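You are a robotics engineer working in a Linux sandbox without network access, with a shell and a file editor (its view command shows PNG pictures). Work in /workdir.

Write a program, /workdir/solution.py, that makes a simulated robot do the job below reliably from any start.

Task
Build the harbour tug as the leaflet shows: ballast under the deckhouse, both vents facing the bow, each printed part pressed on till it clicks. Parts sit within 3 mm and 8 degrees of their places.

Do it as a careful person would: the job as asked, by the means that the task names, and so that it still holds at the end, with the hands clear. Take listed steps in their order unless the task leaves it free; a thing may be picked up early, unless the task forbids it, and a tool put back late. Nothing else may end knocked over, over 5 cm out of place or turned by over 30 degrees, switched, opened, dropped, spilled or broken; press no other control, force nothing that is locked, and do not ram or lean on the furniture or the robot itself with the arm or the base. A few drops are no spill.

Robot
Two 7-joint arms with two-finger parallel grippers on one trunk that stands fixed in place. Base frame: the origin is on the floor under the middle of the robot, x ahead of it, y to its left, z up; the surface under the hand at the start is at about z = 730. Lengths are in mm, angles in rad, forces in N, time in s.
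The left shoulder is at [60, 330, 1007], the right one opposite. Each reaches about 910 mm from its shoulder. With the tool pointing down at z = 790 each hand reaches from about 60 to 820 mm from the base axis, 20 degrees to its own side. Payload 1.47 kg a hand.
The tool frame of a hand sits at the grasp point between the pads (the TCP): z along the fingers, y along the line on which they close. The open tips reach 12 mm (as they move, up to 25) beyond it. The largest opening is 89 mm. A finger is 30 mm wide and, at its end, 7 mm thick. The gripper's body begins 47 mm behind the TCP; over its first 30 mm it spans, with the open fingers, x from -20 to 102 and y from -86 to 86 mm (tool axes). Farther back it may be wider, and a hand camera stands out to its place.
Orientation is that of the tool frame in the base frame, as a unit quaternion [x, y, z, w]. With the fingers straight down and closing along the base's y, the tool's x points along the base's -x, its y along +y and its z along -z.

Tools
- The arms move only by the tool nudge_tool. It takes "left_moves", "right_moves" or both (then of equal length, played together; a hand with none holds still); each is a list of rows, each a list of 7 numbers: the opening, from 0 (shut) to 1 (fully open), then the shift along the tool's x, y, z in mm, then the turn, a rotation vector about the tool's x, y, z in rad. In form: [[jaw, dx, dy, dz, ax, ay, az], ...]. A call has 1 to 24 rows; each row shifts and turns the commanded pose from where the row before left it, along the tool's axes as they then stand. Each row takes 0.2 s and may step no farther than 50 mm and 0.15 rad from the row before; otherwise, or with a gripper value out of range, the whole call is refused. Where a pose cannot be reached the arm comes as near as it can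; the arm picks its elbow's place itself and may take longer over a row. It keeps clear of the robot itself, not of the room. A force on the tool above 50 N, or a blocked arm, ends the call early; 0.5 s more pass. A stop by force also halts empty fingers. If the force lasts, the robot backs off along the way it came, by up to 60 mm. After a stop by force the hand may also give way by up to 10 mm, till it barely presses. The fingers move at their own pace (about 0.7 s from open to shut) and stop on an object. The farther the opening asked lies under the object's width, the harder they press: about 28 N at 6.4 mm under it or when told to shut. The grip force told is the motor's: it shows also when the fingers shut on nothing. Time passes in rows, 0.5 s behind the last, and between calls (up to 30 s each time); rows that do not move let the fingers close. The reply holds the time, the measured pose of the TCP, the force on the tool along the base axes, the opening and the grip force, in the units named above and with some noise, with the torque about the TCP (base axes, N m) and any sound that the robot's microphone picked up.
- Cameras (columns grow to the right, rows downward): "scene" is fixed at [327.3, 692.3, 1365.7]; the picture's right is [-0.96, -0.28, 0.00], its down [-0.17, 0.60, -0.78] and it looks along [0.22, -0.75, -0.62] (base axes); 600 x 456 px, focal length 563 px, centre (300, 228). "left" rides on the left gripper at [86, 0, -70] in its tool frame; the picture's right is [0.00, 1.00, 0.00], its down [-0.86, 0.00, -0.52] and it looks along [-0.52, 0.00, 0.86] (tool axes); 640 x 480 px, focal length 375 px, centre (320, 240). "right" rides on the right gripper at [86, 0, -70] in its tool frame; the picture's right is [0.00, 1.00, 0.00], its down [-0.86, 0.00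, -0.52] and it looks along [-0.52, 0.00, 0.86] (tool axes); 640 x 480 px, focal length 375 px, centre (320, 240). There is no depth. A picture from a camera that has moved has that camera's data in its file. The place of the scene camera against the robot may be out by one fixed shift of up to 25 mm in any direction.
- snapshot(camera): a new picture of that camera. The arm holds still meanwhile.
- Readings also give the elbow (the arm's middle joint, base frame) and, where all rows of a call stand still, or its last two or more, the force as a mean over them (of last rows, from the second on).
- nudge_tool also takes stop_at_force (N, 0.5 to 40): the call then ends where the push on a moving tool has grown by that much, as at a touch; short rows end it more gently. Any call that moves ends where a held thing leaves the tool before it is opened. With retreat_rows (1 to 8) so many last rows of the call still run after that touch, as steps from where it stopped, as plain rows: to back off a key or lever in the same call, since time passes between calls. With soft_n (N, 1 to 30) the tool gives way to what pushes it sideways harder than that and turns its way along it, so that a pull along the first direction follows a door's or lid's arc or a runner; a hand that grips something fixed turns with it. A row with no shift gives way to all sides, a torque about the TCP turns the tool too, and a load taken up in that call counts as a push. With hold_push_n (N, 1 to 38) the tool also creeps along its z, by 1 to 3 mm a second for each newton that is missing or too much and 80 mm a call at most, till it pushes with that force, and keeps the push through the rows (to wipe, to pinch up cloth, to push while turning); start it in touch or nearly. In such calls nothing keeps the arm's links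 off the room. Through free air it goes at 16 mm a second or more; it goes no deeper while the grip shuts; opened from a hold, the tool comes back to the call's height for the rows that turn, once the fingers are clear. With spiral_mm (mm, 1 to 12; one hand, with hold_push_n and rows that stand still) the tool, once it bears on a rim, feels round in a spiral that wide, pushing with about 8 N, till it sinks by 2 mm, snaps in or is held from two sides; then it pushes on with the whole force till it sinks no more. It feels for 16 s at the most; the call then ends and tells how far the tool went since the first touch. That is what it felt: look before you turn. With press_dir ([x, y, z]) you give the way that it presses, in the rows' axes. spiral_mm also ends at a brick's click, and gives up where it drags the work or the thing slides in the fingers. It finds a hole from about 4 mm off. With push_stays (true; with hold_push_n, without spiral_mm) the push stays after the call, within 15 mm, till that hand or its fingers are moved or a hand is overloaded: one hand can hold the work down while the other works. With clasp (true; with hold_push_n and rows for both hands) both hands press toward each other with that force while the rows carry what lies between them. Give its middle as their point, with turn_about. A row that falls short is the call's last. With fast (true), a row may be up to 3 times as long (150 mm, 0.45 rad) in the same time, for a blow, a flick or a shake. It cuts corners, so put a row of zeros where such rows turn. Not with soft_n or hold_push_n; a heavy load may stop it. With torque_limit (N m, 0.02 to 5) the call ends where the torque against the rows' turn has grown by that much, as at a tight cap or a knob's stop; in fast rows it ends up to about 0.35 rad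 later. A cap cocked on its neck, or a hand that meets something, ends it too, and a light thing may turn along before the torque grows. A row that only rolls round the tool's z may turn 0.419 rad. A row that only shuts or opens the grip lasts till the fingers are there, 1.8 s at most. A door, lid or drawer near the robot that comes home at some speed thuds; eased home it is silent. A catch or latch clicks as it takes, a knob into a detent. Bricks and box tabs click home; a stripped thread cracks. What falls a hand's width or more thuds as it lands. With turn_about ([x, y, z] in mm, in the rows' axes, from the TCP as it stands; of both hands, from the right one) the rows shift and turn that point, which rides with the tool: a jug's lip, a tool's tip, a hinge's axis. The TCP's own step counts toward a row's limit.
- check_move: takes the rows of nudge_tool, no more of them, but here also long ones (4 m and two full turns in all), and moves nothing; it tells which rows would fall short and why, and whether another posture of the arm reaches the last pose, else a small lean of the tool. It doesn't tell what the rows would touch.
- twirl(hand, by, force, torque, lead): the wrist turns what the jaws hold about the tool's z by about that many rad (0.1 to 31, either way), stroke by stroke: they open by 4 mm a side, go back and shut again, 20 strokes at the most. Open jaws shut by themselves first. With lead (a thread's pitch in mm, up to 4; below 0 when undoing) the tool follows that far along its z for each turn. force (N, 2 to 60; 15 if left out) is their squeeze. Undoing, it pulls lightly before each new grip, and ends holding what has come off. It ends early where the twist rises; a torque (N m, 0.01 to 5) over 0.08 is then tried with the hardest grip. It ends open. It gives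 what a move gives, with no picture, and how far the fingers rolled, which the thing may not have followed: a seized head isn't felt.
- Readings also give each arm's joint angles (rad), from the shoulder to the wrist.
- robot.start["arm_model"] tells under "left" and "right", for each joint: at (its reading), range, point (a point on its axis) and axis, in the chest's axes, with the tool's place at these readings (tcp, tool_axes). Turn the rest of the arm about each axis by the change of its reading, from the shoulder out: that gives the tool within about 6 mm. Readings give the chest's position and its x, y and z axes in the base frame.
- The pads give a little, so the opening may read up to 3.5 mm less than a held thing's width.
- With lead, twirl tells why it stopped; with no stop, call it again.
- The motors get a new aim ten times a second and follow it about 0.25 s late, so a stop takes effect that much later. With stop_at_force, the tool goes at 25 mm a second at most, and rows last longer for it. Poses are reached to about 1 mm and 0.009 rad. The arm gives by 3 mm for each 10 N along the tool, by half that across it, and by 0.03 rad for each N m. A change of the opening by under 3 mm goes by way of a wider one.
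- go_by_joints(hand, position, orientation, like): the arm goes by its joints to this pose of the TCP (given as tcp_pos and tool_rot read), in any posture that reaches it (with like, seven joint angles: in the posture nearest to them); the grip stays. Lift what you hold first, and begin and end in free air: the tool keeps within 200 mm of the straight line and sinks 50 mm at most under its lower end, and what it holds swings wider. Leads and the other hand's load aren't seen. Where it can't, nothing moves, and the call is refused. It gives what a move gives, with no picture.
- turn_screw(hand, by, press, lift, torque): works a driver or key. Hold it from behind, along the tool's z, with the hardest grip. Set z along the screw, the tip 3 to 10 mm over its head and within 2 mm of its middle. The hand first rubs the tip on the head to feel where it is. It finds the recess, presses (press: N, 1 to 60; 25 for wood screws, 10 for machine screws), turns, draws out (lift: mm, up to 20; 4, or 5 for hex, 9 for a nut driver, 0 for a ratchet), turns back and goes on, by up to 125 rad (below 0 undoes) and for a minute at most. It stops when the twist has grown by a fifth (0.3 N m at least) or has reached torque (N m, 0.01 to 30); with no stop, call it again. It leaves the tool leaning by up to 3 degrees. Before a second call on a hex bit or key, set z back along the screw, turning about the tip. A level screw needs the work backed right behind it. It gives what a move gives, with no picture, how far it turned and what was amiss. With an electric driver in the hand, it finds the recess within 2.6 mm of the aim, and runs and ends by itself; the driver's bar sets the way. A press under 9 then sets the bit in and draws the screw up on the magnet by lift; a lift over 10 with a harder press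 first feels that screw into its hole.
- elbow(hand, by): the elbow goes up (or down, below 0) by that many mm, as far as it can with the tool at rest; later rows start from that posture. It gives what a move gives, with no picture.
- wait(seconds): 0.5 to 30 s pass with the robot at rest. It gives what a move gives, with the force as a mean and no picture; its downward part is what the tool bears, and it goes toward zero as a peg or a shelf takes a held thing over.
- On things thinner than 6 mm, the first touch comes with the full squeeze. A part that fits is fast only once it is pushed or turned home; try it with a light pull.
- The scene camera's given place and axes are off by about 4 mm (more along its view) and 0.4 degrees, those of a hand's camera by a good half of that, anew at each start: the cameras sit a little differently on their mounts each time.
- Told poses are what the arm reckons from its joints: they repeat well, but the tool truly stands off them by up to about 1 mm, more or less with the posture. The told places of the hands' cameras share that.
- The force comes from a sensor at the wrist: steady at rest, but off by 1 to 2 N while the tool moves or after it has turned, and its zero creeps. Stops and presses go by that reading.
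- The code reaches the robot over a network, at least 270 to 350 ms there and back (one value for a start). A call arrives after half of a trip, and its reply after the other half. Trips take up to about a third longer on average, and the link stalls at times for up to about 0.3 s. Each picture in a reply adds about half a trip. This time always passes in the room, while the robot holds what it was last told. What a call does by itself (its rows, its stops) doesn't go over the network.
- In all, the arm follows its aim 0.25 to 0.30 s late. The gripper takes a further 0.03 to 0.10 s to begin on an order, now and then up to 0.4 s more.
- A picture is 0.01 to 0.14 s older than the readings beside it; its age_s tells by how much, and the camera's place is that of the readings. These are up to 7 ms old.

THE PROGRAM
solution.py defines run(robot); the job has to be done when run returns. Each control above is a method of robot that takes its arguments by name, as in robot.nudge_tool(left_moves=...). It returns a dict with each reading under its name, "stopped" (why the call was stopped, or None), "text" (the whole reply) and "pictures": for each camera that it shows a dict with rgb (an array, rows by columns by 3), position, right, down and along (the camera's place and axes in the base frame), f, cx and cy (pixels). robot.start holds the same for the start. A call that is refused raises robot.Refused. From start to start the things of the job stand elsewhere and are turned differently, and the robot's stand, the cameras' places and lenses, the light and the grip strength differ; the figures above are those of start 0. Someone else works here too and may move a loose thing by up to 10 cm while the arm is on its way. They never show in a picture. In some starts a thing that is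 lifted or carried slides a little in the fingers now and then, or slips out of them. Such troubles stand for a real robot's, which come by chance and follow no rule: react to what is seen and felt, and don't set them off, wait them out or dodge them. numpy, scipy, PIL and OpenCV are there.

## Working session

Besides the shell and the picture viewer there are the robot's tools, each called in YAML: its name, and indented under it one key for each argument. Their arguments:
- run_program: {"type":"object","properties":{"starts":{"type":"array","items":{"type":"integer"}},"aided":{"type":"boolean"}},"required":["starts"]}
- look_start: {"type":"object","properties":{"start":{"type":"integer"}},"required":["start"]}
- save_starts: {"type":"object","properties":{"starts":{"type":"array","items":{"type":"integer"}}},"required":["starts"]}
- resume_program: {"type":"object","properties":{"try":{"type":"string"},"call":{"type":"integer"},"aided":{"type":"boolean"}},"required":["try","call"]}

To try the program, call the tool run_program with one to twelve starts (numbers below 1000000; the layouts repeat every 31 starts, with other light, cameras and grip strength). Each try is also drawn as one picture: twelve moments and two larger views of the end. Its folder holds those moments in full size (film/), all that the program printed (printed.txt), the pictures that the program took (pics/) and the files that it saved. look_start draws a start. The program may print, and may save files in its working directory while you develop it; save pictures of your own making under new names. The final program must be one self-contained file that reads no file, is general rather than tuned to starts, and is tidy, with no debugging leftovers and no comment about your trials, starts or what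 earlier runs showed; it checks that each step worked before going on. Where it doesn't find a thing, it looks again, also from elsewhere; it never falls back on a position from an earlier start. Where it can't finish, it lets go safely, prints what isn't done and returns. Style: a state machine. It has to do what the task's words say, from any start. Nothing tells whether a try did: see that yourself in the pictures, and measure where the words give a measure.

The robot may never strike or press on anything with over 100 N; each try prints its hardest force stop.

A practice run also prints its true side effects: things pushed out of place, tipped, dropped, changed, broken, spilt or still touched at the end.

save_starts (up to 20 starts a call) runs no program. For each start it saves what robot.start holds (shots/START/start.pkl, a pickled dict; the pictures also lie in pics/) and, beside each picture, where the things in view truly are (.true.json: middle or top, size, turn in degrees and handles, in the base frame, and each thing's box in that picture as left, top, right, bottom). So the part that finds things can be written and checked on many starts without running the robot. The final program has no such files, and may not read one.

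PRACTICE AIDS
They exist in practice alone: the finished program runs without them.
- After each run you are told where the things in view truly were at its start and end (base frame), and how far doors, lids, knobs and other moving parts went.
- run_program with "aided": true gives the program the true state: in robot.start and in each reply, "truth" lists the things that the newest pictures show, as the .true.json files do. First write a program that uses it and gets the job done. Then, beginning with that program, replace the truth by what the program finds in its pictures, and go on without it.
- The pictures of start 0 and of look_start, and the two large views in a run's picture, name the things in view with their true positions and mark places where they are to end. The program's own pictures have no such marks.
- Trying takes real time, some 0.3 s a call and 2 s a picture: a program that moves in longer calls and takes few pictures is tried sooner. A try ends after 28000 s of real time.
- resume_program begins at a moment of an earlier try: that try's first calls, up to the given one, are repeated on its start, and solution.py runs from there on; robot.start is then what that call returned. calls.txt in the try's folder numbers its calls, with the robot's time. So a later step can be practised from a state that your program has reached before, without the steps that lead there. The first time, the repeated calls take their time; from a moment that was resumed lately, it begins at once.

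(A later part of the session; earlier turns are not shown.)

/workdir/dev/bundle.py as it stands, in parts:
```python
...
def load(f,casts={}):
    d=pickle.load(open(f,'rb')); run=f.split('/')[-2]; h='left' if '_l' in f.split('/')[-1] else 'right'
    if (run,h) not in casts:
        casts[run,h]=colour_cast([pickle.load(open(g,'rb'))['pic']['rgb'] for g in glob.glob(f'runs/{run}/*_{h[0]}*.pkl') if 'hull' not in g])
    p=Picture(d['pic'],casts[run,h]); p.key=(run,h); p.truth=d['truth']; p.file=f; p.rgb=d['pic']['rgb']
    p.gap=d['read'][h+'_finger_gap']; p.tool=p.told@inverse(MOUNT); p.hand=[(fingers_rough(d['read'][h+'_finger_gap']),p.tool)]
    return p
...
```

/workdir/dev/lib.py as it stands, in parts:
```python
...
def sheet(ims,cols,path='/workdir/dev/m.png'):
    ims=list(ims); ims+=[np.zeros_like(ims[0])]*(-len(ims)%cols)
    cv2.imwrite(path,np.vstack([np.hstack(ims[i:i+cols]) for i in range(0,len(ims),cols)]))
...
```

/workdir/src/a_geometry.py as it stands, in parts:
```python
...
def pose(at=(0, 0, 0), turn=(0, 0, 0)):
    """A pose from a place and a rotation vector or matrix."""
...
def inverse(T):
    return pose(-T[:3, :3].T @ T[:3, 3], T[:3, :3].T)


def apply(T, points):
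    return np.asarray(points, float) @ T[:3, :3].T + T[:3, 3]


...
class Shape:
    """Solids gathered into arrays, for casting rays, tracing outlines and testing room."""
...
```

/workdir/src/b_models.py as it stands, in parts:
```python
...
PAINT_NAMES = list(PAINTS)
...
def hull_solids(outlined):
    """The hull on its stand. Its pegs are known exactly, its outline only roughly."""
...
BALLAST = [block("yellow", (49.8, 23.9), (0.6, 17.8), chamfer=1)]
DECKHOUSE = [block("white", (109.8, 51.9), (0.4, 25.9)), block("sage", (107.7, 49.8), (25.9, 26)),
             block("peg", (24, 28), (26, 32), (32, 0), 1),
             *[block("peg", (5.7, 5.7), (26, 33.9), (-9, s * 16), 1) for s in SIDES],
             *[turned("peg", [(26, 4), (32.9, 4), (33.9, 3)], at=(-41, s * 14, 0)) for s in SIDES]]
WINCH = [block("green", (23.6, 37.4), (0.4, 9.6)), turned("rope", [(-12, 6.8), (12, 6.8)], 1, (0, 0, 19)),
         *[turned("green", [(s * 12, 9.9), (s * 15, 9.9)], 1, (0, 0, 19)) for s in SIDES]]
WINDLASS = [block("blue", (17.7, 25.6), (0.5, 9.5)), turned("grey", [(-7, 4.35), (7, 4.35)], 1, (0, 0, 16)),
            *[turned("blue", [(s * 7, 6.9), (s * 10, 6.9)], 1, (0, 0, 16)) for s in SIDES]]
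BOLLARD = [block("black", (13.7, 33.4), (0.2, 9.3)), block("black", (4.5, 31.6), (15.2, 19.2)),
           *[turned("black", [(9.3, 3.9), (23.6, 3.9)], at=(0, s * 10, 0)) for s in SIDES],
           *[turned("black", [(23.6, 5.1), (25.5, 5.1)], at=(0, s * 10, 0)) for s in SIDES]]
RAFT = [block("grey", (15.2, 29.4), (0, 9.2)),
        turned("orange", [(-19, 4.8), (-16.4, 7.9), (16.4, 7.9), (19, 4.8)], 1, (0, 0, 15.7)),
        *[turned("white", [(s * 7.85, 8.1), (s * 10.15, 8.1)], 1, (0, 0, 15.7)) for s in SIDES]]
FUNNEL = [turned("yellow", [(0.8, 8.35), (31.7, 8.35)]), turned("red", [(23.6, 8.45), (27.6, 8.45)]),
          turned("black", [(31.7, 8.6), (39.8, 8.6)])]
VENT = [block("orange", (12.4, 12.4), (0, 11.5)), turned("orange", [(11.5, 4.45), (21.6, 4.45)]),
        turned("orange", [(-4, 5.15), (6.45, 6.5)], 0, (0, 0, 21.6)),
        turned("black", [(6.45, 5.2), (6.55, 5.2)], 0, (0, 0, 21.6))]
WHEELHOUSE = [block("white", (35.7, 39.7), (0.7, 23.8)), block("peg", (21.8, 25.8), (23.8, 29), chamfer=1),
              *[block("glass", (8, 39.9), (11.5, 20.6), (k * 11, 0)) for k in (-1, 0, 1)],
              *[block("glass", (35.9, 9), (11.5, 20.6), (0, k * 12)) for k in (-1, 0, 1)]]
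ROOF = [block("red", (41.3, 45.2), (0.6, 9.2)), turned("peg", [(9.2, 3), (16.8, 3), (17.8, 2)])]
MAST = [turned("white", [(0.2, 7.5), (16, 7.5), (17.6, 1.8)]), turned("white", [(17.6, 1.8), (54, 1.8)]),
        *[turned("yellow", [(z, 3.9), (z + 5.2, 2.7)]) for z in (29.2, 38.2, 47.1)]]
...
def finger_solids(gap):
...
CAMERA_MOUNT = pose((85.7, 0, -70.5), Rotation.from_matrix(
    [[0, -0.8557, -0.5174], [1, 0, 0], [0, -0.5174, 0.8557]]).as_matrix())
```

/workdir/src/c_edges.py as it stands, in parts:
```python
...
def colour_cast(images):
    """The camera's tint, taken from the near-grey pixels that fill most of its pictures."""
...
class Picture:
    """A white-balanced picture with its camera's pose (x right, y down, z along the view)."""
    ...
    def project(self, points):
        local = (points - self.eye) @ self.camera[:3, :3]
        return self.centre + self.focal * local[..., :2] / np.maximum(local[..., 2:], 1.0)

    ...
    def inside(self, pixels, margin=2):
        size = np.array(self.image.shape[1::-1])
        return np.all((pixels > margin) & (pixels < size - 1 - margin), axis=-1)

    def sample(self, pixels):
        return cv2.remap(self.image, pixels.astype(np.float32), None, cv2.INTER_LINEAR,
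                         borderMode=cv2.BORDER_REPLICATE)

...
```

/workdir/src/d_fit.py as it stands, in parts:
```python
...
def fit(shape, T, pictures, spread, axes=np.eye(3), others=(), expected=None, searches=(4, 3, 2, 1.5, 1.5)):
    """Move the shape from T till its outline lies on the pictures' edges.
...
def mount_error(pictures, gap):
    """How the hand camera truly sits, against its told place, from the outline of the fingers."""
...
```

run_program:
  starts: [100,103,105,109,111,113,121,123,126]
  aided: true

```text
start 100: the program ran to its end; ended at 29 s after 18 calls; force stops 0; side effects: none; picture: runs/018_start100/film.png
truly, at the start (base frame, mm): tug hull middle [625.0, 137.0, 757.0], turned -91.0 degrees; ballast block middle [483.0, 47.0, 739.0], turned 117.0 degrees; deckhouse middle [766.0, 394.0, 747.0], turned 77.0 degrees; towing winch middle [472.0, 112.0, 744.0], turned 38.0 degrees; towing bollard middle [738.0, 145.0, 743.0], turned -36.0 degrees; life raft middle [777.0, 221.0, 742.0], turned -101.0 degrees; anchor windlass middle [511.0, -78.0, 741.0], turned -162.0 degrees; tug funnel middle [432.0, -131.0, 750.0], turned -66.0 degrees; tug funnel middle [735.0, 4.0, 750.0], turned 45.0 degrees; cowl vent middle [626.0, -188.0, 744.0], turned 178.0 degrees; cowl vent middle [697.0, -126.0, 744.0], turned -75.0 degrees; wheelhouse middle [674.0, -207.0, 744.0], turned -106.0 degrees; wheelhouse roof middle [725.0, -71.0, 739.0], turned -110.0 degrees; lamp mast middle [502.0, -233.0, 757.0], turned 103.0 degrees; corner post middle [536.0, -419.0, 766.0], turned 82.0 degrees; corner post middle [530.0, -481.0, 766.0], turned -96.0 degrees
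truly, at the end (base frame, mm): tug hull middle [625.0, 137.0, 757.0], turned -91.0 degrees; ballast block middle [483.0, 47.0, 739.0], turned 117.0 degrees; deckhouse middle [766.0, 394.0, 747.0], turned 77.0 degrees; towing winch middle [472.0, 112.0, 744.0], turned 38.0 degrees; towing bollard middle [738.0, 145.0, 743.0], turned -36.0 degrees; life raft middle [777.0, 221.0, 742.0], turned -101.0 degrees; anchor windlass middle [511.0, -78.0, 741.0], turned -162.0 degrees; tug funnel middle [432.0, -131.0, 750.0], turned -66.0 degrees; tug funnel middle [735.0, 4.0, 750.0], turned 45.0 degrees; cowl vent middle [626.0, -188.0, 744.0], turned 178.0 degrees; cowl vent middle [697.0, -126.0, 744.0], turned -75.0 degrees; wheelhouse middle [674.0, -207.0, 744.0], turned -106.0 degrees; wheelhouse roof middle [725.0, -71.0, 739.0], turned -110.0 degrees; lamp mast middle [502.0, -233.0, 757.0], turned 103.0 degrees

start 103: the program ran to its end; ended at 31 s after 18 calls; force stops 0; side effects: none; picture: runs/018_start103/film.png
truly, at the start (base frame, mm): tug hull middle [622.0, 80.0, 757.0], turned -90.0 degrees; ballast block middle [507.0, 7.0, 739.0], turned 91.0 degrees; deckhouse middle [481.0, 130.0, 747.0], turned -143.0 degrees; towing winch middle [677.0, 373.0, 744.0], turned 101.0 degrees; towing bollard middle [697.0, 315.0, 743.0], turned 64.0 degrees; life raft middle [772.0, 54.0, 742.0], turned -30.0 degrees; anchor windlass middle [774.0, -110.0, 741.0], turned 176.0 degrees; tug funnel middle [561.0, -144.0, 750.0], turned 59.0 degrees; tug funnel middle [472.0, -58.0, 750.0], turned 141.0 degrees; cowl vent middle [577.0, 317.0, 744.0], turned -150.0 degrees; cowl vent middle [701.0, -305.0, 744.0], turned 8.0 degrees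; wheelhouse middle [436.0, -193.0, 744.0], turned -1.0 degrees; wheelhouse roof middle [554.0, -297.0, 739.0], turned 170.0 degrees; lamp mast middle [626.0, -138.0, 757.0], turned 58.0 degrees
truly, at the end (base frame, mm): tug hull middle [622.0, 80.0, 757.0], turned -90.0 degrees; ballast block middle [507.0, 7.0, 739.0], turned 91.0 degrees; deckhouse middle [481.0, 130.0, 747.0], turned -143.0 degrees; towing winch middle [677.0, 373.0, 744.0], turned 101.0 degrees; towing bollard middle [697.0, 315.0, 743.0], turned 64.0 degrees; tug funnel middle [561.0, -144.0, 750.0], turned 59.0 degrees; tug funnel middle [472.0, -58.0, 750.0], turned 141.0 degrees; cowl vent middle [577.0, 317.0, 744.0], turned -150.0 degrees; wheelhouse middle [436.0, -193.0, 744.0], turned -1.0 degrees; lamp mast middle [626.0, -138.0, 757.0], turned 58.0 degrees

start 105: the program ran to its end; ended at 29 s after 18 calls; force stops 0; side effects: none; picture: runs/018_start105/film.png
truly, at the start (base frame, mm): tug hull middle [637.0, 84.0, 757.0], turned -99.0 degrees; ballast block middle [745.0, 484.0, 739.0], turned -171.0 degrees; deckhouse middle [494.0, 333.0, 747.0], turned 16.0 degrees; towing winch middle [655.0, 365.0, 744.0], turned 108.0 degrees; towing bollard middle [764.0, 156.0, 743.0], turned 112.0 degrees; life raft middle [424.0, 47.0, 742.0], turned -149.0 degrees; anchor windlass middle [423.0, -52.0, 741.0], turned -26.0 degrees; tug funnel middle [556.0, -223.0, 750.0], turned 155.0 degrees; tug funnel middle [627.0, -342.0, 750.0], turned 72.0 degrees; cowl vent middle [744.0, -270.0, 744.0], turned 170.0 degrees; cowl vent middle [499.0, -130.0, 744.0], turned 172.0 degrees; wheelhouse middle [602.0, -134.0, 744.0], turned -50.0 degrees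; wheelhouse roof middle [364.0, -149.0, 739.0], turned -75.0 degrees; lamp mast middle [518.0, -45.0, 757.0], turned -116.0 degrees; corner post middle [536.0, -419.0, 766.0], turned 82.0 degrees; corner post middle [530.0, -481.0, 766.0], turned -96.0 degrees
truly, at the end (base frame, mm): tug hull middle [637.0, 84.0, 757.0], turned -99.0 degrees; ballast block middle [745.0, 484.0, 739.0], turned -171.0 degrees; deckhouse middle [494.0, 333.0, 747.0], turned 16.0 degrees; towing winch middle [655.0, 365.0, 744.0], turned 108.0 degrees; towing bollard middle [764.0, 156.0, 743.0], turned 112.0 degrees; life raft middle [424.0, 47.0, 742.0], turned -149.0 degrees; anchor windlass middle [423.0, -52.0, 741.0], turned -26.0 degrees; tug funnel middle [556.0, -223.0, 750.0], turned 155.0 degrees; tug funnel middle [627.0, -342.0, 750.0], turned 72.0 degrees; cowl vent middle [744.0, -270.0, 744.0], turned 170.0 degrees; cowl vent middle [499.0, -130.0, 744.0], turned 172.0 degrees; wheelhouse middle [602.0, -134.0, 744.0], turned -50.0 degrees; wheelhouse roof middle [364.0, -149.0, 739.0], turned -75.0 degrees; lamp mast middle [518.0, -45.0, 757.0], turned -116.0 degrees; corner post middle [530.0, -605.0, 766.0], turned -82.0 degrees; corner post middle [536.0, -543.0, 766.0], turned 10.0 degrees

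start 109: the program ran to its end; ended at 31 s after 18 calls; force stops 0; side effects: none; picture: runs/018_start109/film.png
truly, at the start (base frame, mm): tug hull middle [562.0, 138.0, 757.0], turned -89.0 degrees; ballast block middle [411.0, 471.0, 739.0], turned 73.0 degrees; deckhouse middle [808.0, 390.0, 747.0], turned 174.0 degrees; towing winch middle [495.0, 432.0, 744.0], turned -5.0 degrees; towing bollard middle [601.0, 415.0, 743.0], turned -6.0 degrees; life raft middle [714.0, -30.0, 742.0], turned 164.0 degrees; anchor windlass middle [771.0, 112.0, 741.0], turned 93.0 degrees; tug funnel middle [446.0, 195.0, 750.0], turned -89.0 degrees; tug funnel middle [707.0, -91.0, 750.0], turned 102.0 degrees; cowl vent middle [666.0, 123.0, 744.0], turned -129.0 degrees; cowl vent middle [690.0, 85.0, 744.0], turned 18.0 degrees; wheelhouse middle [578.0, -119.0, 744.0], turned -45.0 degrees; wheelhouse roof middle [599.0, -203.0, 739.0], turned -4.0 degrees; lamp mast middle [460.0, -1.0, 757.0], turned 169.0 degrees; corner post middle [536.0, -369.0, 766.0], turned 82.0 degrees; corner post middle [530.0, -431.0, 766.0], turned -96.0 degrees
truly, at the end (base frame, mm): tug hull middle [562.0, 138.0, 757.0], turned -89.0 degrees; ballast block middle [411.0, 471.0, 739.0], turned 73.0 degrees; deckhouse middle [808.0, 390.0, 747.0], turned 174.0 degrees; towing winch middle [495.0, 432.0, 744.0], turned -5.0 degrees; towing bollard middle [601.0, 415.0, 743.0], turned -6.0 degrees; life raft middle [714.0, -30.0, 742.0], turned 164.0 degrees; anchor windlass middle [771.0, 112.0, 741.0], turned 93.0 degrees; tug funnel middle [446.0, 195.0, 750.0], turned -89.0 degrees; tug funnel middle [707.0, -91.0, 750.0], turned 102.0 degrees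; cowl vent middle [666.0, 123.0, 744.0], turned -129.0 degrees; cowl vent middle [690.0, 85.0, 744.0], turned 18.0 degrees; wheelhouse middle [578.0, -119.0, 744.0], turned -45.0 degrees; wheelhouse roof middle [599.0, -203.0, 739.0], turned -4.0 degrees; lamp mast middle [460.0, -1.0, 757.0], turned 169.0 degrees; corner post middle [530.0, -555.0, 766.0], turned -82.0 degrees; corner post middle [536.0, -493.0, 766.0], turned 10.0 degrees

start 111: the program ran to its end; ended at 33 s after 18 calls; force stops 0; side effects: none; picture: runs/018_start111/film.png
truly, at the start (base frame, mm): tug hull middle [509.0, 47.0, 757.0], turned 160.0 degrees; ballast block middle [455.0, 249.0, 739.0], turned -39.0 degrees; deckhouse middle [858.0, 342.0, 747.0], turned 114.0 degrees; towing winch middle [749.0, 81.0, 744.0], turned 165.0 degrees; towing bollard middle [632.0, 346.0, 743.0], turned 158.0 degrees; life raft middle [610.0, 294.0, 742.0], turned -127.0 degrees; anchor windlass middle [531.0, -226.0, 741.0], turned -9.0 degrees; tug funnel middle [759.0, -100.0, 750.0], turned 38.0 degrees; tug funnel middle [512.0, -105.0, 750.0], turned -6.0 degrees; cowl vent middle [480.0, 194.0, 744.0], turned -123.0 degrees; cowl vent middle [709.0, -68.0, 744.0], turned 128.0 degrees; wheelhouse middle [466.0, -192.0, 744.0], turned 109.0 degrees; wheelhouse roof middle [541.0, -162.0, 739.0], turned 17.0 degrees; lamp mast middle [599.0, -182.0, 757.0], turned -76.0 degrees
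truly, at the end (base frame, mm): tug hull middle [509.0, 47.0, 757.0], turned 160.0 degrees; ballast block middle [455.0, 249.0, 739.0], turned -39.0 degrees; deckhouse middle [858.0, 342.0, 747.0], turned 114.0 degrees; towing winch middle [749.0, 81.0, 744.0], turned 165.0 degrees; towing bollard middle [632.0, 346.0, 743.0], turned 158.0 degrees; life raft middle [610.0, 294.0, 742.0], turned -127.0 degrees; tug funnel middle [759.0, -100.0, 750.0], turned 38.0 degrees; tug funnel middle [512.0, -105.0, 750.0], turned -6.0 degrees; cowl vent middle [480.0, 194.0, 744.0], turned -123.0 degrees; cowl vent middle [709.0, -68.0, 744.0], turned 128.0 degrees; wheelhouse middle [466.0, -192.0, 744.0], turned 109.0 degrees; wheelhouse roof middle [541.0, -162.0, 739.0], turned 17.0 degrees

start 113: the program ran to its end; ended at 33 s after 18 calls; force stops 0; side effects: none; picture: runs/018_start113/film.png
truly, at the start (base frame, mm): tug hull middle [573.0, -84.0, 757.0], turned 178.0 degrees; ballast block middle [616.0, 223.0, 739.0], turned 65.0 degrees; deckhouse middle [720.0, 231.0, 747.0], turned -149.0 degrees; towing winch middle [567.0, 44.0, 744.0], turned -155.0 degrees; towing bollard middle [598.0, 122.0, 743.0], turned 155.0 degrees; life raft middle [862.0, 263.0, 742.0], turned 142.0 degrees; anchor windlass middle [679.0, -308.0, 741.0], turned 133.0 degrees; tug funnel middle [635.0, -229.0, 750.0], turned -110.0 degrees; tug funnel middle [649.0, -189.0, 750.0], turned -164.0 degrees; cowl vent middle [656.0, 75.0, 744.0], turned 50.0 degrees; cowl vent middle [764.0, -350.0, 744.0], turned 163.0 degrees; wheelhouse middle [515.0, -335.0, 744.0], turned 156.0 degrees; wheelhouse roof middle [707.0, -243.0, 739.0], turned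 127.0 degrees; lamp mast middle [549.0, -265.0, 757.0], turned 171.0 degrees; corner post middle [586.0, -519.0, 766.0], turned 82.0 degrees; corner post middle [580.0, -581.0, 766.0], turned -96.0 degrees
truly, at the end (base frame, mm): tug hull middle [573.0, -84.0, 757.0], turned 178.0 degrees; ballast block middle [616.0, 223.0, 739.0], turned 65.0 degrees; deckhouse middle [720.0, 231.0, 747.0], turned -149.0 degrees; towing winch middle [567.0, 44.0, 744.0], turned -155.0 degrees; towing bollard middle [598.0, 122.0, 743.0], turned 155.0 degrees; life raft middle [862.0, 263.0, 742.0], turned 142.0 degrees; anchor windlass middle [679.0, -308.0, 741.0], turned 133.0 degrees; tug funnel middle [635.0, -229.0, 750.0], turned -110.0 degrees; tug funnel middle [649.0, -189.0, 750.0], turned -164.0 degrees; cowl vent middle [656.0, 75.0, 744.0], turned 50.0 degrees; cowl vent middle [764.0, -350.0, 744.0], turned 163.0 degrees; wheelhouse middle [515.0, -335.0, 744.0], turned 156.0 degrees; wheelhouse roof middle [707.0, -243.0, 739.0], turned 127.0 degrees; lamp mast middle [549.0, -265.0, 757.0], turned 171.0 degrees; corner post middle [580.0, -581.0, 766.0], turned -96.0 degrees; corner post middle [586.0, -643.0, 766.0], turned 10.0 degrees

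start 121: the program ran to its end; ended at 31 s after 18 calls; force stops 0; side effects: none; picture: runs/018_start121/film.png
truly, at the start (base frame, mm): tug hull middle [608.0, 44.0, 757.0], turned -93.0 degrees; ballast block middle [489.0, 228.0, 739.0], turned 76.0 degrees; deckhouse middle [490.0, 350.0, 747.0], turned 133.0 degrees; towing winch middle [612.0, 363.0, 744.0], turned -112.0 degrees; towing bollard middle [703.0, 1.0, 743.0], turned -167.0 degrees; life raft middle [620.0, 278.0, 742.0], turned -37.0 degrees; anchor windlass middle [479.0, -130.0, 741.0], turned 151.0 degrees; tug funnel middle [646.0, -372.0, 750.0], turned 4.0 degrees; tug funnel middle [470.0, -17.0, 750.0], turned -101.0 degrees; cowl vent middle [669.0, 398.0, 744.0], turned 100.0 degrees; cowl vent middle [753.0, 32.0, 744.0], turned 4.0 degrees; wheelhouse middle [841.0, -234.0, 744.0], turned 150.0 degrees; wheelhouse roof middle [738.0, -344.0, 739.0], turned 34.0 degrees; lamp mast middle [652.0, -309.0, 757.0], turned 104.0 degrees
truly, at the end (base frame, mm): tug hull middle [608.0, 44.0, 757.0], turned -93.0 degrees; ballast block middle [489.0, 228.0, 739.0], turned 76.0 degrees; deckhouse middle [490.0, 350.0, 747.0], turned 133.0 degrees; towing winch middle [612.0, 363.0, 744.0], turned -112.0 degrees; towing bollard middle [703.0, 1.0, 743.0], turned -167.0 degrees; life raft middle [620.0, 278.0, 742.0], turned -37.0 degrees; anchor windlass middle [479.0, -130.0, 741.0], turned 151.0 degrees; tug funnel middle [646.0, -372.0, 750.0], turned 4.0 degrees; tug funnel middle [470.0, -17.0, 750.0], turned -101.0 degrees; cowl vent middle [669.0, 398.0, 744.0], turned 100.0 degrees; cowl vent middle [753.0, 32.0, 744.0], turned 4.0 degrees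; wheelhouse middle [841.0, -234.0, 744.0], turned 150.0 degrees; wheelhouse roof middle [738.0, -344.0, 739.0], turned 34.0 degrees; lamp mast middle [652.0, -309.0, 757.0], turned 104.0 degrees; corner post middle [530.0, -655.0, 766.0], turned -82.0 degrees; corner post middle [536.0, -593.0, 766.0], turned 10.0 degrees

start 123: the program ran to its end; ended at 31 s after 18 calls; force stops 0; side effects: none; picture: runs/018_start123/film.png
truly, at the start (base frame, mm): tug hull middle [599.0, -57.0, 757.0], turned 91.0 degrees; ballast block middle [600.0, 315.0, 739.0], turned -143.0 degrees; deckhouse middle [670.0, 201.0, 747.0], turned 22.0 degrees; towing winch middle [534.0, 240.0, 744.0], turned 154.0 degrees; towing bollard middle [730.0, 347.0, 743.0], turned -148.0 degrees; life raft middle [825.0, -46.0, 742.0], turned -2.0 degrees; anchor windlass middle [723.0, -343.0, 741.0], turned -130.0 degrees; tug funnel middle [391.0, -47.0, 750.0], turned -117.0 degrees; tug funnel middle [777.0, -328.0, 750.0], turned 25.0 degrees; cowl vent middle [725.0, -202.0, 744.0], turned 71.0 degrees; cowl vent middle [717.0, 58.0, 744.0], turned -149.0 degrees; wheelhouse middle [808.0, -391.0, 744.0], turned 132.0 degrees; wheelhouse roof middle [440.0, -196.0, 739.0], turned 155.0 degrees; lamp mast middle [550.0, -320.0, 757.0], turned 106.0 degrees; corner post middle [586.0, -519.0, 766.0], turned 82.0 degrees; corner post middle [580.0, -581.0, 766.0], turned -96.0 degrees
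truly, at the end (base frame, mm): tug hull middle [599.0, -57.0, 757.0], turned 91.0 degrees; ballast block middle [600.0, 315.0, 739.0], turned -143.0 degrees; deckhouse middle [670.0, 201.0, 747.0], turned 22.0 degrees; towing winch middle [534.0, 240.0, 744.0], turned 154.0 degrees; towing bollard middle [730.0, 347.0, 743.0], turned -148.0 degrees; life raft middle [825.0, -46.0, 742.0], turned -2.0 degrees; anchor windlass middle [723.0, -343.0, 741.0], turned -130.0 degrees; tug funnel middle [391.0, -47.0, 750.0], turned -117.0 degrees; tug funnel middle [777.0, -328.0, 750.0], turned 25.0 degrees; cowl vent middle [725.0, -202.0, 744.0], turned 71.0 degrees; cowl vent middle [717.0, 58.0, 744.0], turned -149.0 degrees; wheelhouse middle [808.0, -391.0, 744.0], turned 132.0 degrees; wheelhouse roof middle [440.0, -196.0, 739.0], turned 155.0 degrees; lamp mast middle [550.0, -320.0, 757.0], turned 106.0 degrees; corner post middle [580.0, -581.0, 766.0], turned -96.0 degrees; corner post middle [586.0, -643.0, 766.0], turned 10.0 degrees

start 126: the program ran to its end; ended at 31 s after 18 calls; force stops 0; side effects: none; picture: runs/018_start126/film.png
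truly, at the start (base frame, mm): tug hull middle [566.0, 110.0, 757.0], turned 171.0 degrees; ballast block middle [847.0, 340.0, 739.0], turned 137.0 degrees; deckhouse middle [583.0, 388.0, 747.0], turned 52.0 degrees; towing winch middle [708.0, 355.0, 744.0], turned 179.0 degrees; towing bollard middle [464.0, 297.0, 743.0], turned 130.0 degrees; life raft middle [698.0, 227.0, 742.0], turned 94.0 degrees; anchor windlass middle [623.0, -294.0, 741.0], turned 169.0 degrees; tug funnel middle [562.0, -77.0, 750.0], turned -50.0 degrees; tug funnel middle [799.0, -166.0, 750.0], turned -98.0 degrees; cowl vent middle [627.0, -163.0, 744.0], turned 45.0 degrees; cowl vent middle [533.0, -241.0, 744.0], turned -106.0 degrees; wheelhouse middle [843.0, -218.0, 744.0], turned 87.0 degrees; wheelhouse roof middle [677.0, -231.0, 739.0], turned -110.0 degrees; lamp mast middle [537.0, -1.0, 757.0], turned 15.0 degrees; corner post middle [586.0, -469.0, 766.0], turned 82.0 degrees
truly, at the end (base frame, mm): tug hull middle [566.0, 110.0, 757.0], turned 171.0 degrees; ballast block middle [847.0, 340.0, 739.0], turned 137.0 degrees; deckhouse middle [583.0, 388.0, 747.0], turned 52.0 degrees; towing winch middle [708.0, 355.0, 744.0], turned 179.0 degrees; towing bollard middle [464.0, 297.0, 743.0], turned 130.0 degrees; life raft middle [698.0, 227.0, 742.0], turned 94.0 degrees; anchor windlass middle [623.0, -294.0, 741.0], turned 169.0 degrees; tug funnel middle [562.0, -77.0, 750.0], turned -50.0 degrees; tug funnel middle [799.0, -166.0, 750.0], turned -98.0 degrees; cowl vent middle [627.0, -163.0, 744.0], turned 45.0 degrees; cowl vent middle [533.0, -241.0, 744.0], turned -106.0 degrees; wheelhouse middle [843.0, -218.0, 744.0], turned 87.0 degrees; wheelhouse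 roof middle [677.0, -231.0, 739.0], turned -110.0 degrees; lamp mast middle [537.0, -1.0, 757.0], turned 15.0 degrees
```

```bash
cd /workdir; cat >> dev/lib.py <<'E'
import json,os
from PIL import Image
def shot_of(f):
    d=json.load(open(f[:-4]+'.json')); d['rgb']=np.array(Image.open(f).convert('RGB')); return d
def survey_of(run,n=8,cache={}):
    fs=[f for f in sorted(glob.glob(f'/workdir/runs/{run}/pics/*.png')) if not os.path.basename(f).startswith('000')][:n]; out=[]
    for h in('right','left'):
        shots=[shot_of(f) for f in fs if h in os.path.basename(f)]
        cast=colour_cast([s['rgb'] for s in shots]); E=mount_error([Picture(s,cast) for s in shots[:3]],88.8)
        for s in shots:
            p=Picture(s,cast,E); p.tool=p.told@inverse(CAMERA_MOUNT); p.hand=[(Shape(finger_solids(88.8)),p.tool)]; p.side=h; out.append(p)
    return out
def show(p): return (np.clip(p.image,0,1.1)**.8*230).clip(0,255).astype(np.uint8)[:,:,::-1].copy()
ALLT=pickle.load(open('/workdir/dev/allt.pkl','rb'))
SURVEYS=['018_start%d'%s for s in (100,103,105,109,111,113,121,123,126)]
E
cat > dev/t1.py <<'E'
from lib import *
ps=survey_of('018_start109')
sheet([show(p) for p in ps[:6]],3)
print(ALLT[16][-1]); print([t['name'] for t in ALLT[16]])
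E
cd dev; python t1.py
```

```text
{'name': 'lamp mast', 'centre': [460.0, -1.0, 757.0], 'size': [15.0, 15.0, 54.0], 'yaw': 169.0, 'tilt': 0, 'foot_top_z': [730.0, 784.0], 'box': [363, 116, 385, 147]}
['tug hull', 'ballast block', 'deckhouse', 'towing winch', 'towing bollard', 'life raft', 'anchor windlass', 'tug funnel', 'tug funnel', 'cowl vent', 'cowl vent', 'wheelhouse', 'wheelhouse roof', 'lamp mast']
```

View /workdir/dev/m.png

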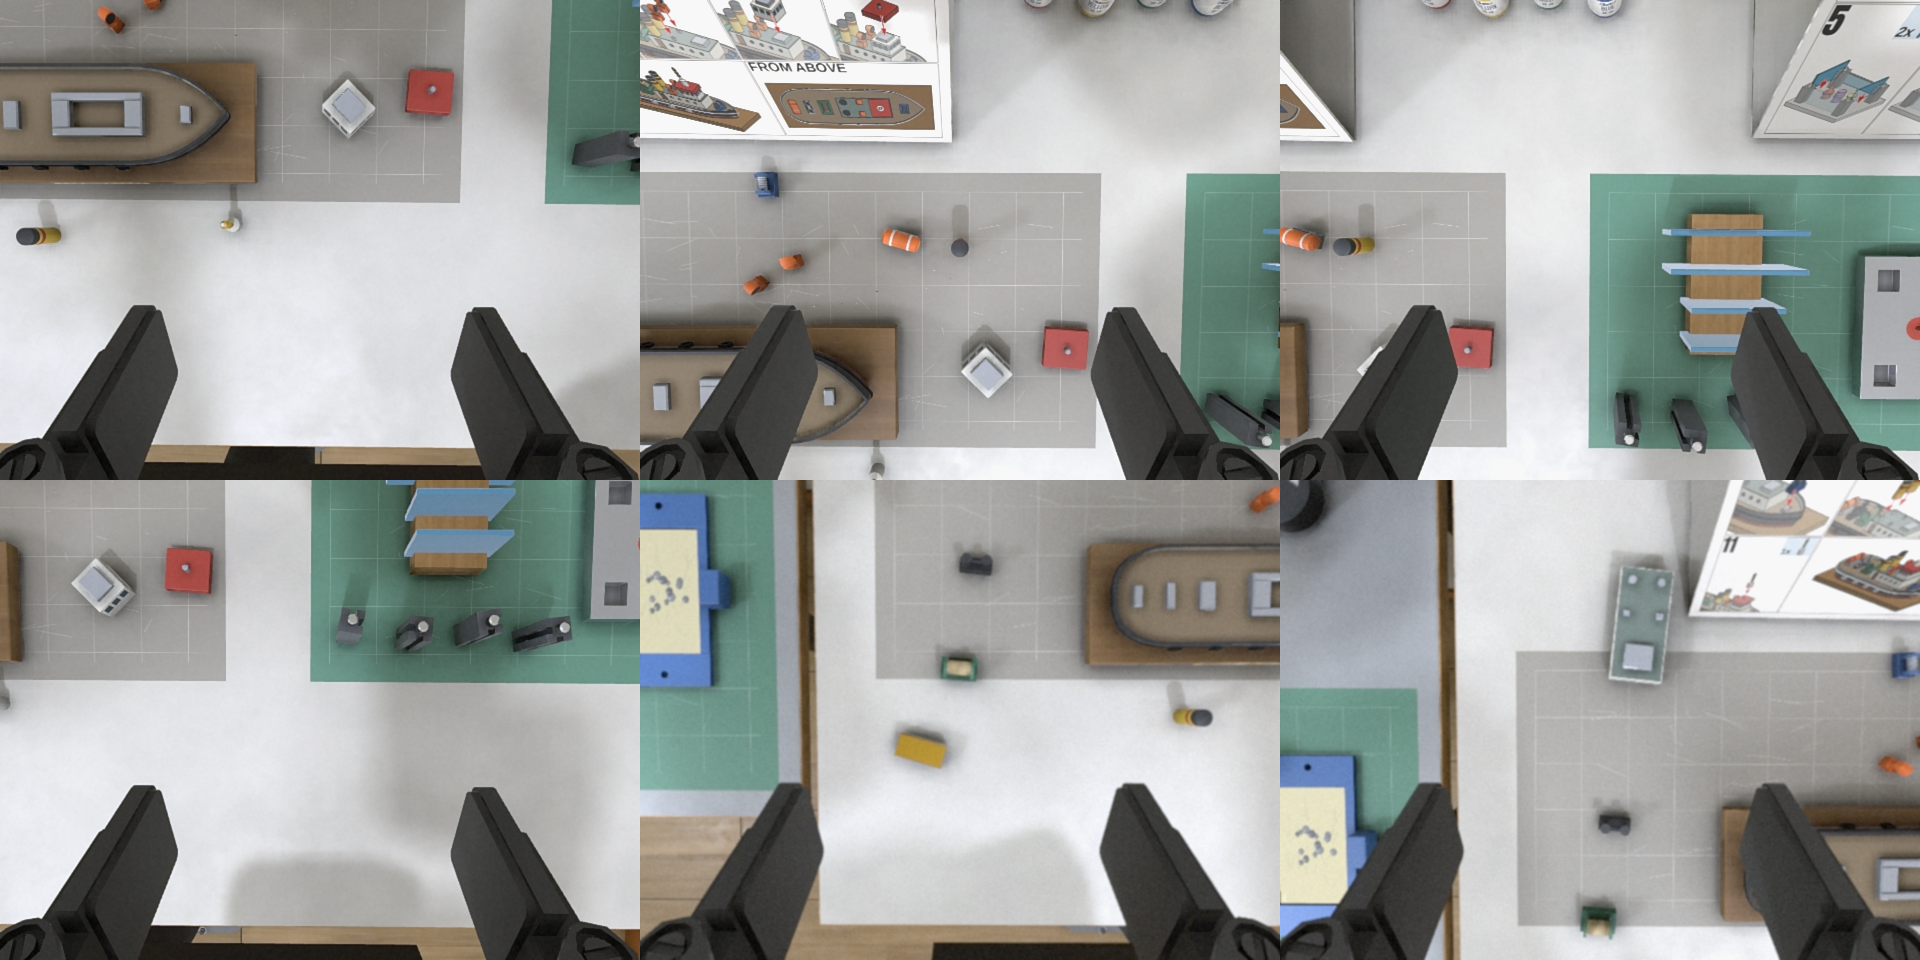

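```bash
cd /workdir/dev; cat > t2.py <<'E'
from lib import *
S={'hull':hull_solids(True),'block':BALLAST,'deckhouse':DECKHOUSE,'winch':WINCH,'bollard':BOLLARD,'raft':RAFT,'windlass':WINDLASS,'funnel':FUNNEL,'vent':VENT,'wheelhouse':WHEELHOUSE,'roof':ROOF,'mast':MAST}
S={k:Shape(v) for k,v in S.items()}
acc={}; store={}
for run in SURVEYS:
    ps=survey_of(run); L=int(run[9:])%31; store[run]=ps
    things=[(t['name'].split()[-1],pose((*t['centre'][:2],730),(0,0,np.radians(t['yaw'])))) for t in ALLT[L] if t['name'].split()[-1] in S]
    sc=[]
    for k,T in things:
        sh=S[k]; vis=[p for p in ps if p.inside(p.project(apply(T,sh.middle)),15)]
        f=fit(sh,T,vis,(3,3,1,.002,.002,.05),others=[(S[a],B) for a,B in things if B is not T]); sc.append(f'{k[:5]} {f.score:.2f}/{np.linalg.norm(f.pose[:2,3]-T[:2,3]):.1f}')
        for p in vis:
            f=fit(sh,T,[p],(3,3,.1,.002,.002,.01))
            c=p.project(apply(f.pose,sh.corners)); lo,hi=c.min(0).clip(2,[637,477]),c.max(0).clip(2,[637,477]); st=3 if k=='hull' else 1
            g=np.stack(np.meshgrid(np.arange(lo[0],hi[0],st),np.arange(lo[1],hi[1],st)),-1)
            if g.size<20: continue
            _,pa,ow=p.cast([(sh,f.pose),*p.hand],g.reshape(-1,2)); pa=np.where(ow==0,pa,-1).reshape(g.shape[:2]); col=p.sample(g)
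            for q in np.unique(pa[pa>=0]):
                m=cv2.erode((pa==q).astype(np.uint8),np.ones((3,3)))>0
                if m.sum()>3: acc.setdefault((PAINT_NAMES[q],k),[]).append(np.median(col[m],0))
    print(run,' '.join(sc))
for k in sorted(acc):
    a=np.array(acc[k]); l=a.mean(1); ch=a/l[:,None]
    print('%-22s n=%3d rgb'%(k,len(a)),np.median(a,0).round(2),'light',np.percentile(l,[3,50,97]).round(2),'chroma',np.median(ch,0).round(2),'+-',ch.std(0).round(2))
pickle.dump({r:[(p.image.astype(np.float16)) for p in ps] for r,ps in list(store.items())[:0]},open('/dev/null','wb'))
E
time python t2.py; python - <<'E'
import cv2,numpy as np
ims=[cv2.imread(f'/workdir/runs/004_start0/leaf{k}.png') for k in ('_all',)]
import glob
fs=[sorted(glob.glob(f'/workdir/runs/018_start{s}/pics/*left.png'))[3] for s in (100,111,123)]+[sorted(glob.glob(f'/workdir/runs/018_start{s}/pics/*right.png'))[2] for s in (121,126)]
ims=[cv2.resize(ims[0],(640,480))]+[cv2.imread(f) for f in fs]
cv2.imwrite('/workdir/dev/m.png',np.vstack([np.hstack(ims[:3]),np.hstack(ims[3:])]))
E
```

```text
018_start100 hull 0.54/1.1 block 0.54/0.2 deckh 0.83/0.8 winch 0.74/0.4 bolla 0.74/0.7 raft 0.67/1.1 windl 0.76/0.8 funne 0.78/0.8 funne 0.64/0.8 vent 0.85/1.1 vent 0.82/1.0 wheel 0.85/1.3 roof 0.74/1.0 mast 0.83/0.8
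018_start103 hull 0.56/0.3 block 0.70/0.8 deckh 0.74/0.3 winch 0.81/1.2 bolla 0.80/0.6 raft 0.75/0.7 windl 0.78/0.8 funne 0.76/1.0 funne 0.83/0.8 vent 0.75/0.4 vent 0.76/0.7 wheel 0.84/1.0 roof 0.82/0.7 mast 0.81/1.1
018_start105 hull 0.50/0.4 block 0.61/1.3 deckh 0.78/1.2 winch 0.78/0.5 bolla 0.72/0.7 raft 0.74/0.7 windl 0.86/1.2 funne 0.73/0.9 funne 0.77/0.3 vent 0.77/0.6 vent 0.71/0.9 wheel 0.71/1.2 roof 0.81/0.6 mast 0.76/0.7
018_start109 hull 0.56/0.5 block 0.68/1.3 deckh 0.60/1.4 winch 0.85/1.4 bolla 0.76/1.7 raft 0.73/0.1 windl 0.73/0.8 funne 0.83/1.1 funne 0.79/1.0 vent 0.74/0.7 vent 0.57/0.6 wheel 0.72/0.8 roof 0.84/0.3 mast 0.80/0.1
018_start111 hull 0.56/0.7 block 0.66/1.1 deckh 0.81/0.5 winch 0.83/0.5 bolla 0.82/1.2 raft 0.80/0.7 windl 0.78/0.4 funne 0.76/0.1 funne 0.70/0.6 vent 0.76/0.8 vent 0.80/0.5 wheel 0.71/0.4 roof 0.76/0.3 mast 0.77/0.3
018_start113 hull 0.58/0.3 block 0.65/0.6 deckh 0.73/0.2 winch 0.75/0.4 bolla 0.66/0.6 raft 0.82/0.1 windl 0.78/0.2 funne 0.63/0.0 funne 0.62/0.7 vent 0.68/0.4 vent 0.76/1.0 wheel 0.66/1.0 roof 0.73/0.3 mast 0.74/0.5
018_start121 hull 0.55/0.2 block 0.64/0.6 deckh 0.73/0.8 winch 0.72/0.8 bolla 0.70/0.0 raft 0.68/0.9 windl 0.79/0.3 funne 0.84/0.5 funne 0.80/0.6 vent 0.73/1.5 vent 0.80/0.3 wheel 0.82/1.2 roof 0.86/0.7 mast 0.78/0.8
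018_start123 hull 0.35/0.4 block 0.70/0.6 deckh 0.46/0.2 winch 0.80/1.1 bolla 0.77/0.7 raft 0.41/0.4 windl 0.59/1.1 funne 0.60/1.8 funne 0.53/0.3 vent 0.60/0.1 vent 0.30/0.4 wheel 0.48/1.2 roof 0.72/0.9 mast 0.57/1.1
018_start126 hull 0.64/0.6 block 0.89/0.8 deckh 0.78/0.5 winch 0.79/1.0 bolla 0.84/0.8 raft 0.76/0.7 windl 0.82/0.4 funne 0.80/0.7 funne 0.77/0.5 vent 0.83/0.7 vent 0.81/0.2 wheel 0.85/0.6 roof 0.84/0.2 mast 0.78/0.4
('black', 'bollard')   n= 28 rgb [0.15 0.16 0.17] light [0.13 0.16 0.24] chroma [0.96 0.99 1.05] +- [0.01 0.01 0.02]
('black', 'funnel')    n= 61 rgb [0.24 0.25 0.27] light [0.19 0.26 0.31] chroma [0.94 0.98 1.07] +- [0.01 0.01 0.01]
('black', 'hull')      n= 40 rgb [0.17 0.16 0.15] light [0.12 0.16 0.24] chroma [1.07 0.99 0.94] +- [0.07 0.02 0.06]
('black', 'vent')      n=  8 rgb [0.23 0.15 0.14] light [0.09 0.17 0.21] chroma [1.21 0.92 0.86] +- [0.11 0.03 0.09]
('blue', 'windlass')   n= 28 rgb [0.18 0.25 0.4 ] light [0.18 0.28 0.34] chroma [0.69 0.92 1.39] +- [0.03 0.01 0.03]
('deck', 'hull')       n= 44 rgb [0.51 0.45 0.38] light [0.36 0.45 0.56] chroma [1.14 1.01 0.85] +- [0.01 0.   0.01]
('glass', 'wheelhouse') n= 15 rgb [0.22 0.26 0.31] light [0.16 0.26 0.4 ] chroma [0.93 1.01 1.05] +- [0.06 0.01 0.06]
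('green', 'winch')     n= 25 rgb [0.18 0.28 0.23] light [0.14 0.23 0.29] chroma [0.77 1.23 1.  ] +- [0.02 0.02 0.02]
('grey', 'raft')       n= 12 rgb [0.36 0.36 0.38] light [0.2  0.36 0.6 ] chroma [0.97 0.98 1.04] +- [0.06 0.01 0.05]
('grey', 'windlass')   n= 28 rgb [0.52 0.55 0.61] light [0.37 0.56 0.66] chroma [0.93 0.98 1.09] +- [0.01 0.   0.01]
('orange', 'raft')     n= 25 rgb [0.92 0.45 0.26] light [0.44 0.54 0.64] chroma [1.69 0.83 0.48] +- [0.03 0.01 0.03]
('orange', 'vent')     n= 55 rgb [0.71 0.35 0.2 ] light [0.28 0.41 0.59] chroma [1.7  0.83 0.47] +- [0.04 0.01 0.03]
('peg', 'deckhouse')   n= 27 rgb [0.72 0.75 0.82] light [0.62 0.76 0.85] chroma [0.94 0.99 1.07] +- [0.   0.   0.01]
('peg', 'hull')        n= 44 rgb [0.66 0.69 0.74] light [0.56 0.7  0.86] chroma [0.95 0.99 1.06] +- [0.01 0.   0.01]
('peg', 'roof')        n= 23 rgb [0.65 0.63 0.69] light [0.44 0.66 0.8 ] chroma [0.99 0.96 1.05] +- [0.02 0.01 0.01]
('peg', 'wheelhouse')  n= 26 rgb [0.7  0.74 0.81] light [0.54 0.75 0.86] chroma [0.94 0.98 1.07] +- [0.01 0.   0.01]
('red', 'funnel')      n= 12 rgb [0.44 0.22 0.1 ] light [0.21 0.25 0.39] chroma [1.74 0.84 0.41] +- [0.11 0.08 0.06]
('red', 'roof')        n= 25 rgb [0.75 0.31 0.3 ] light [0.34 0.45 0.53] chroma [1.67 0.67 0.65] +- [0.07 0.02 0.04]
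('rope', 'winch')      n= 25 rgb [0.66 0.6  0.47] light [0.45 0.57 0.67] chroma [1.15 1.04 0.81] +- [0.01 0.   0.01]
('sage', 'deckhouse')  n= 27 rgb [0.45 0.52 0.51] light [0.41 0.49 0.55] chroma [0.91 1.05 1.04] +- [0.   0.   0.01]
('white', 'deckhouse') n= 24 rgb [0.56 0.55 0.53] light [0.36 0.55 0.81] chroma [1.01 1.01 0.98] +- [0.02 0.   0.02]
('white', 'mast')      n= 32 rgb [0.68 0.68 0.66] light [0.44 0.67 0.83] chroma [1.01 1.01 0.99] +- [0.01 0.   0.02]
('white', 'raft')      n=  4 rgb [1.17 0.93 0.89] light [0.93 0.99 1.08] chroma [1.14 0.94 0.9 ] +- [0.04 0.01 0.03]
('white', 'wheelhouse') n= 27 rgb [0.82 0.83 0.84] light [0.59 0.83 0.96] chroma [0.99 1.   1.01] +- [0.01 0.   0.01]
('wood', 'hull')       n= 44 rgb [0.41 0.32 0.23] light [0.24 0.32 0.39] chroma [1.27 1.   0.73] +- [0.03 0.01 0.03]
('yellow', 'block')    n= 31 rgb [0.72 0.54 0.16] light [0.35 0.47 0.9 ] chroma [1.5  1.15 0.35] +- [0.04 0.01 0.04]
('yellow', 'funnel')   n= 55 rgb [0.52 0.43 0.18] light [0.25 0.38 0.54] chroma [1.38 1.14 0.48] +- [0.06 0.03 0.09]
('yellow', 'mast')     n= 30 rgb [0.6  0.5  0.23] light [0.37 0.44 0.56] chroma [1.36 1.13 0.52] +- [0.03 0.01 0.04]
real	0m41.048s
user	1m0.961s
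sys	0m3.136s
```

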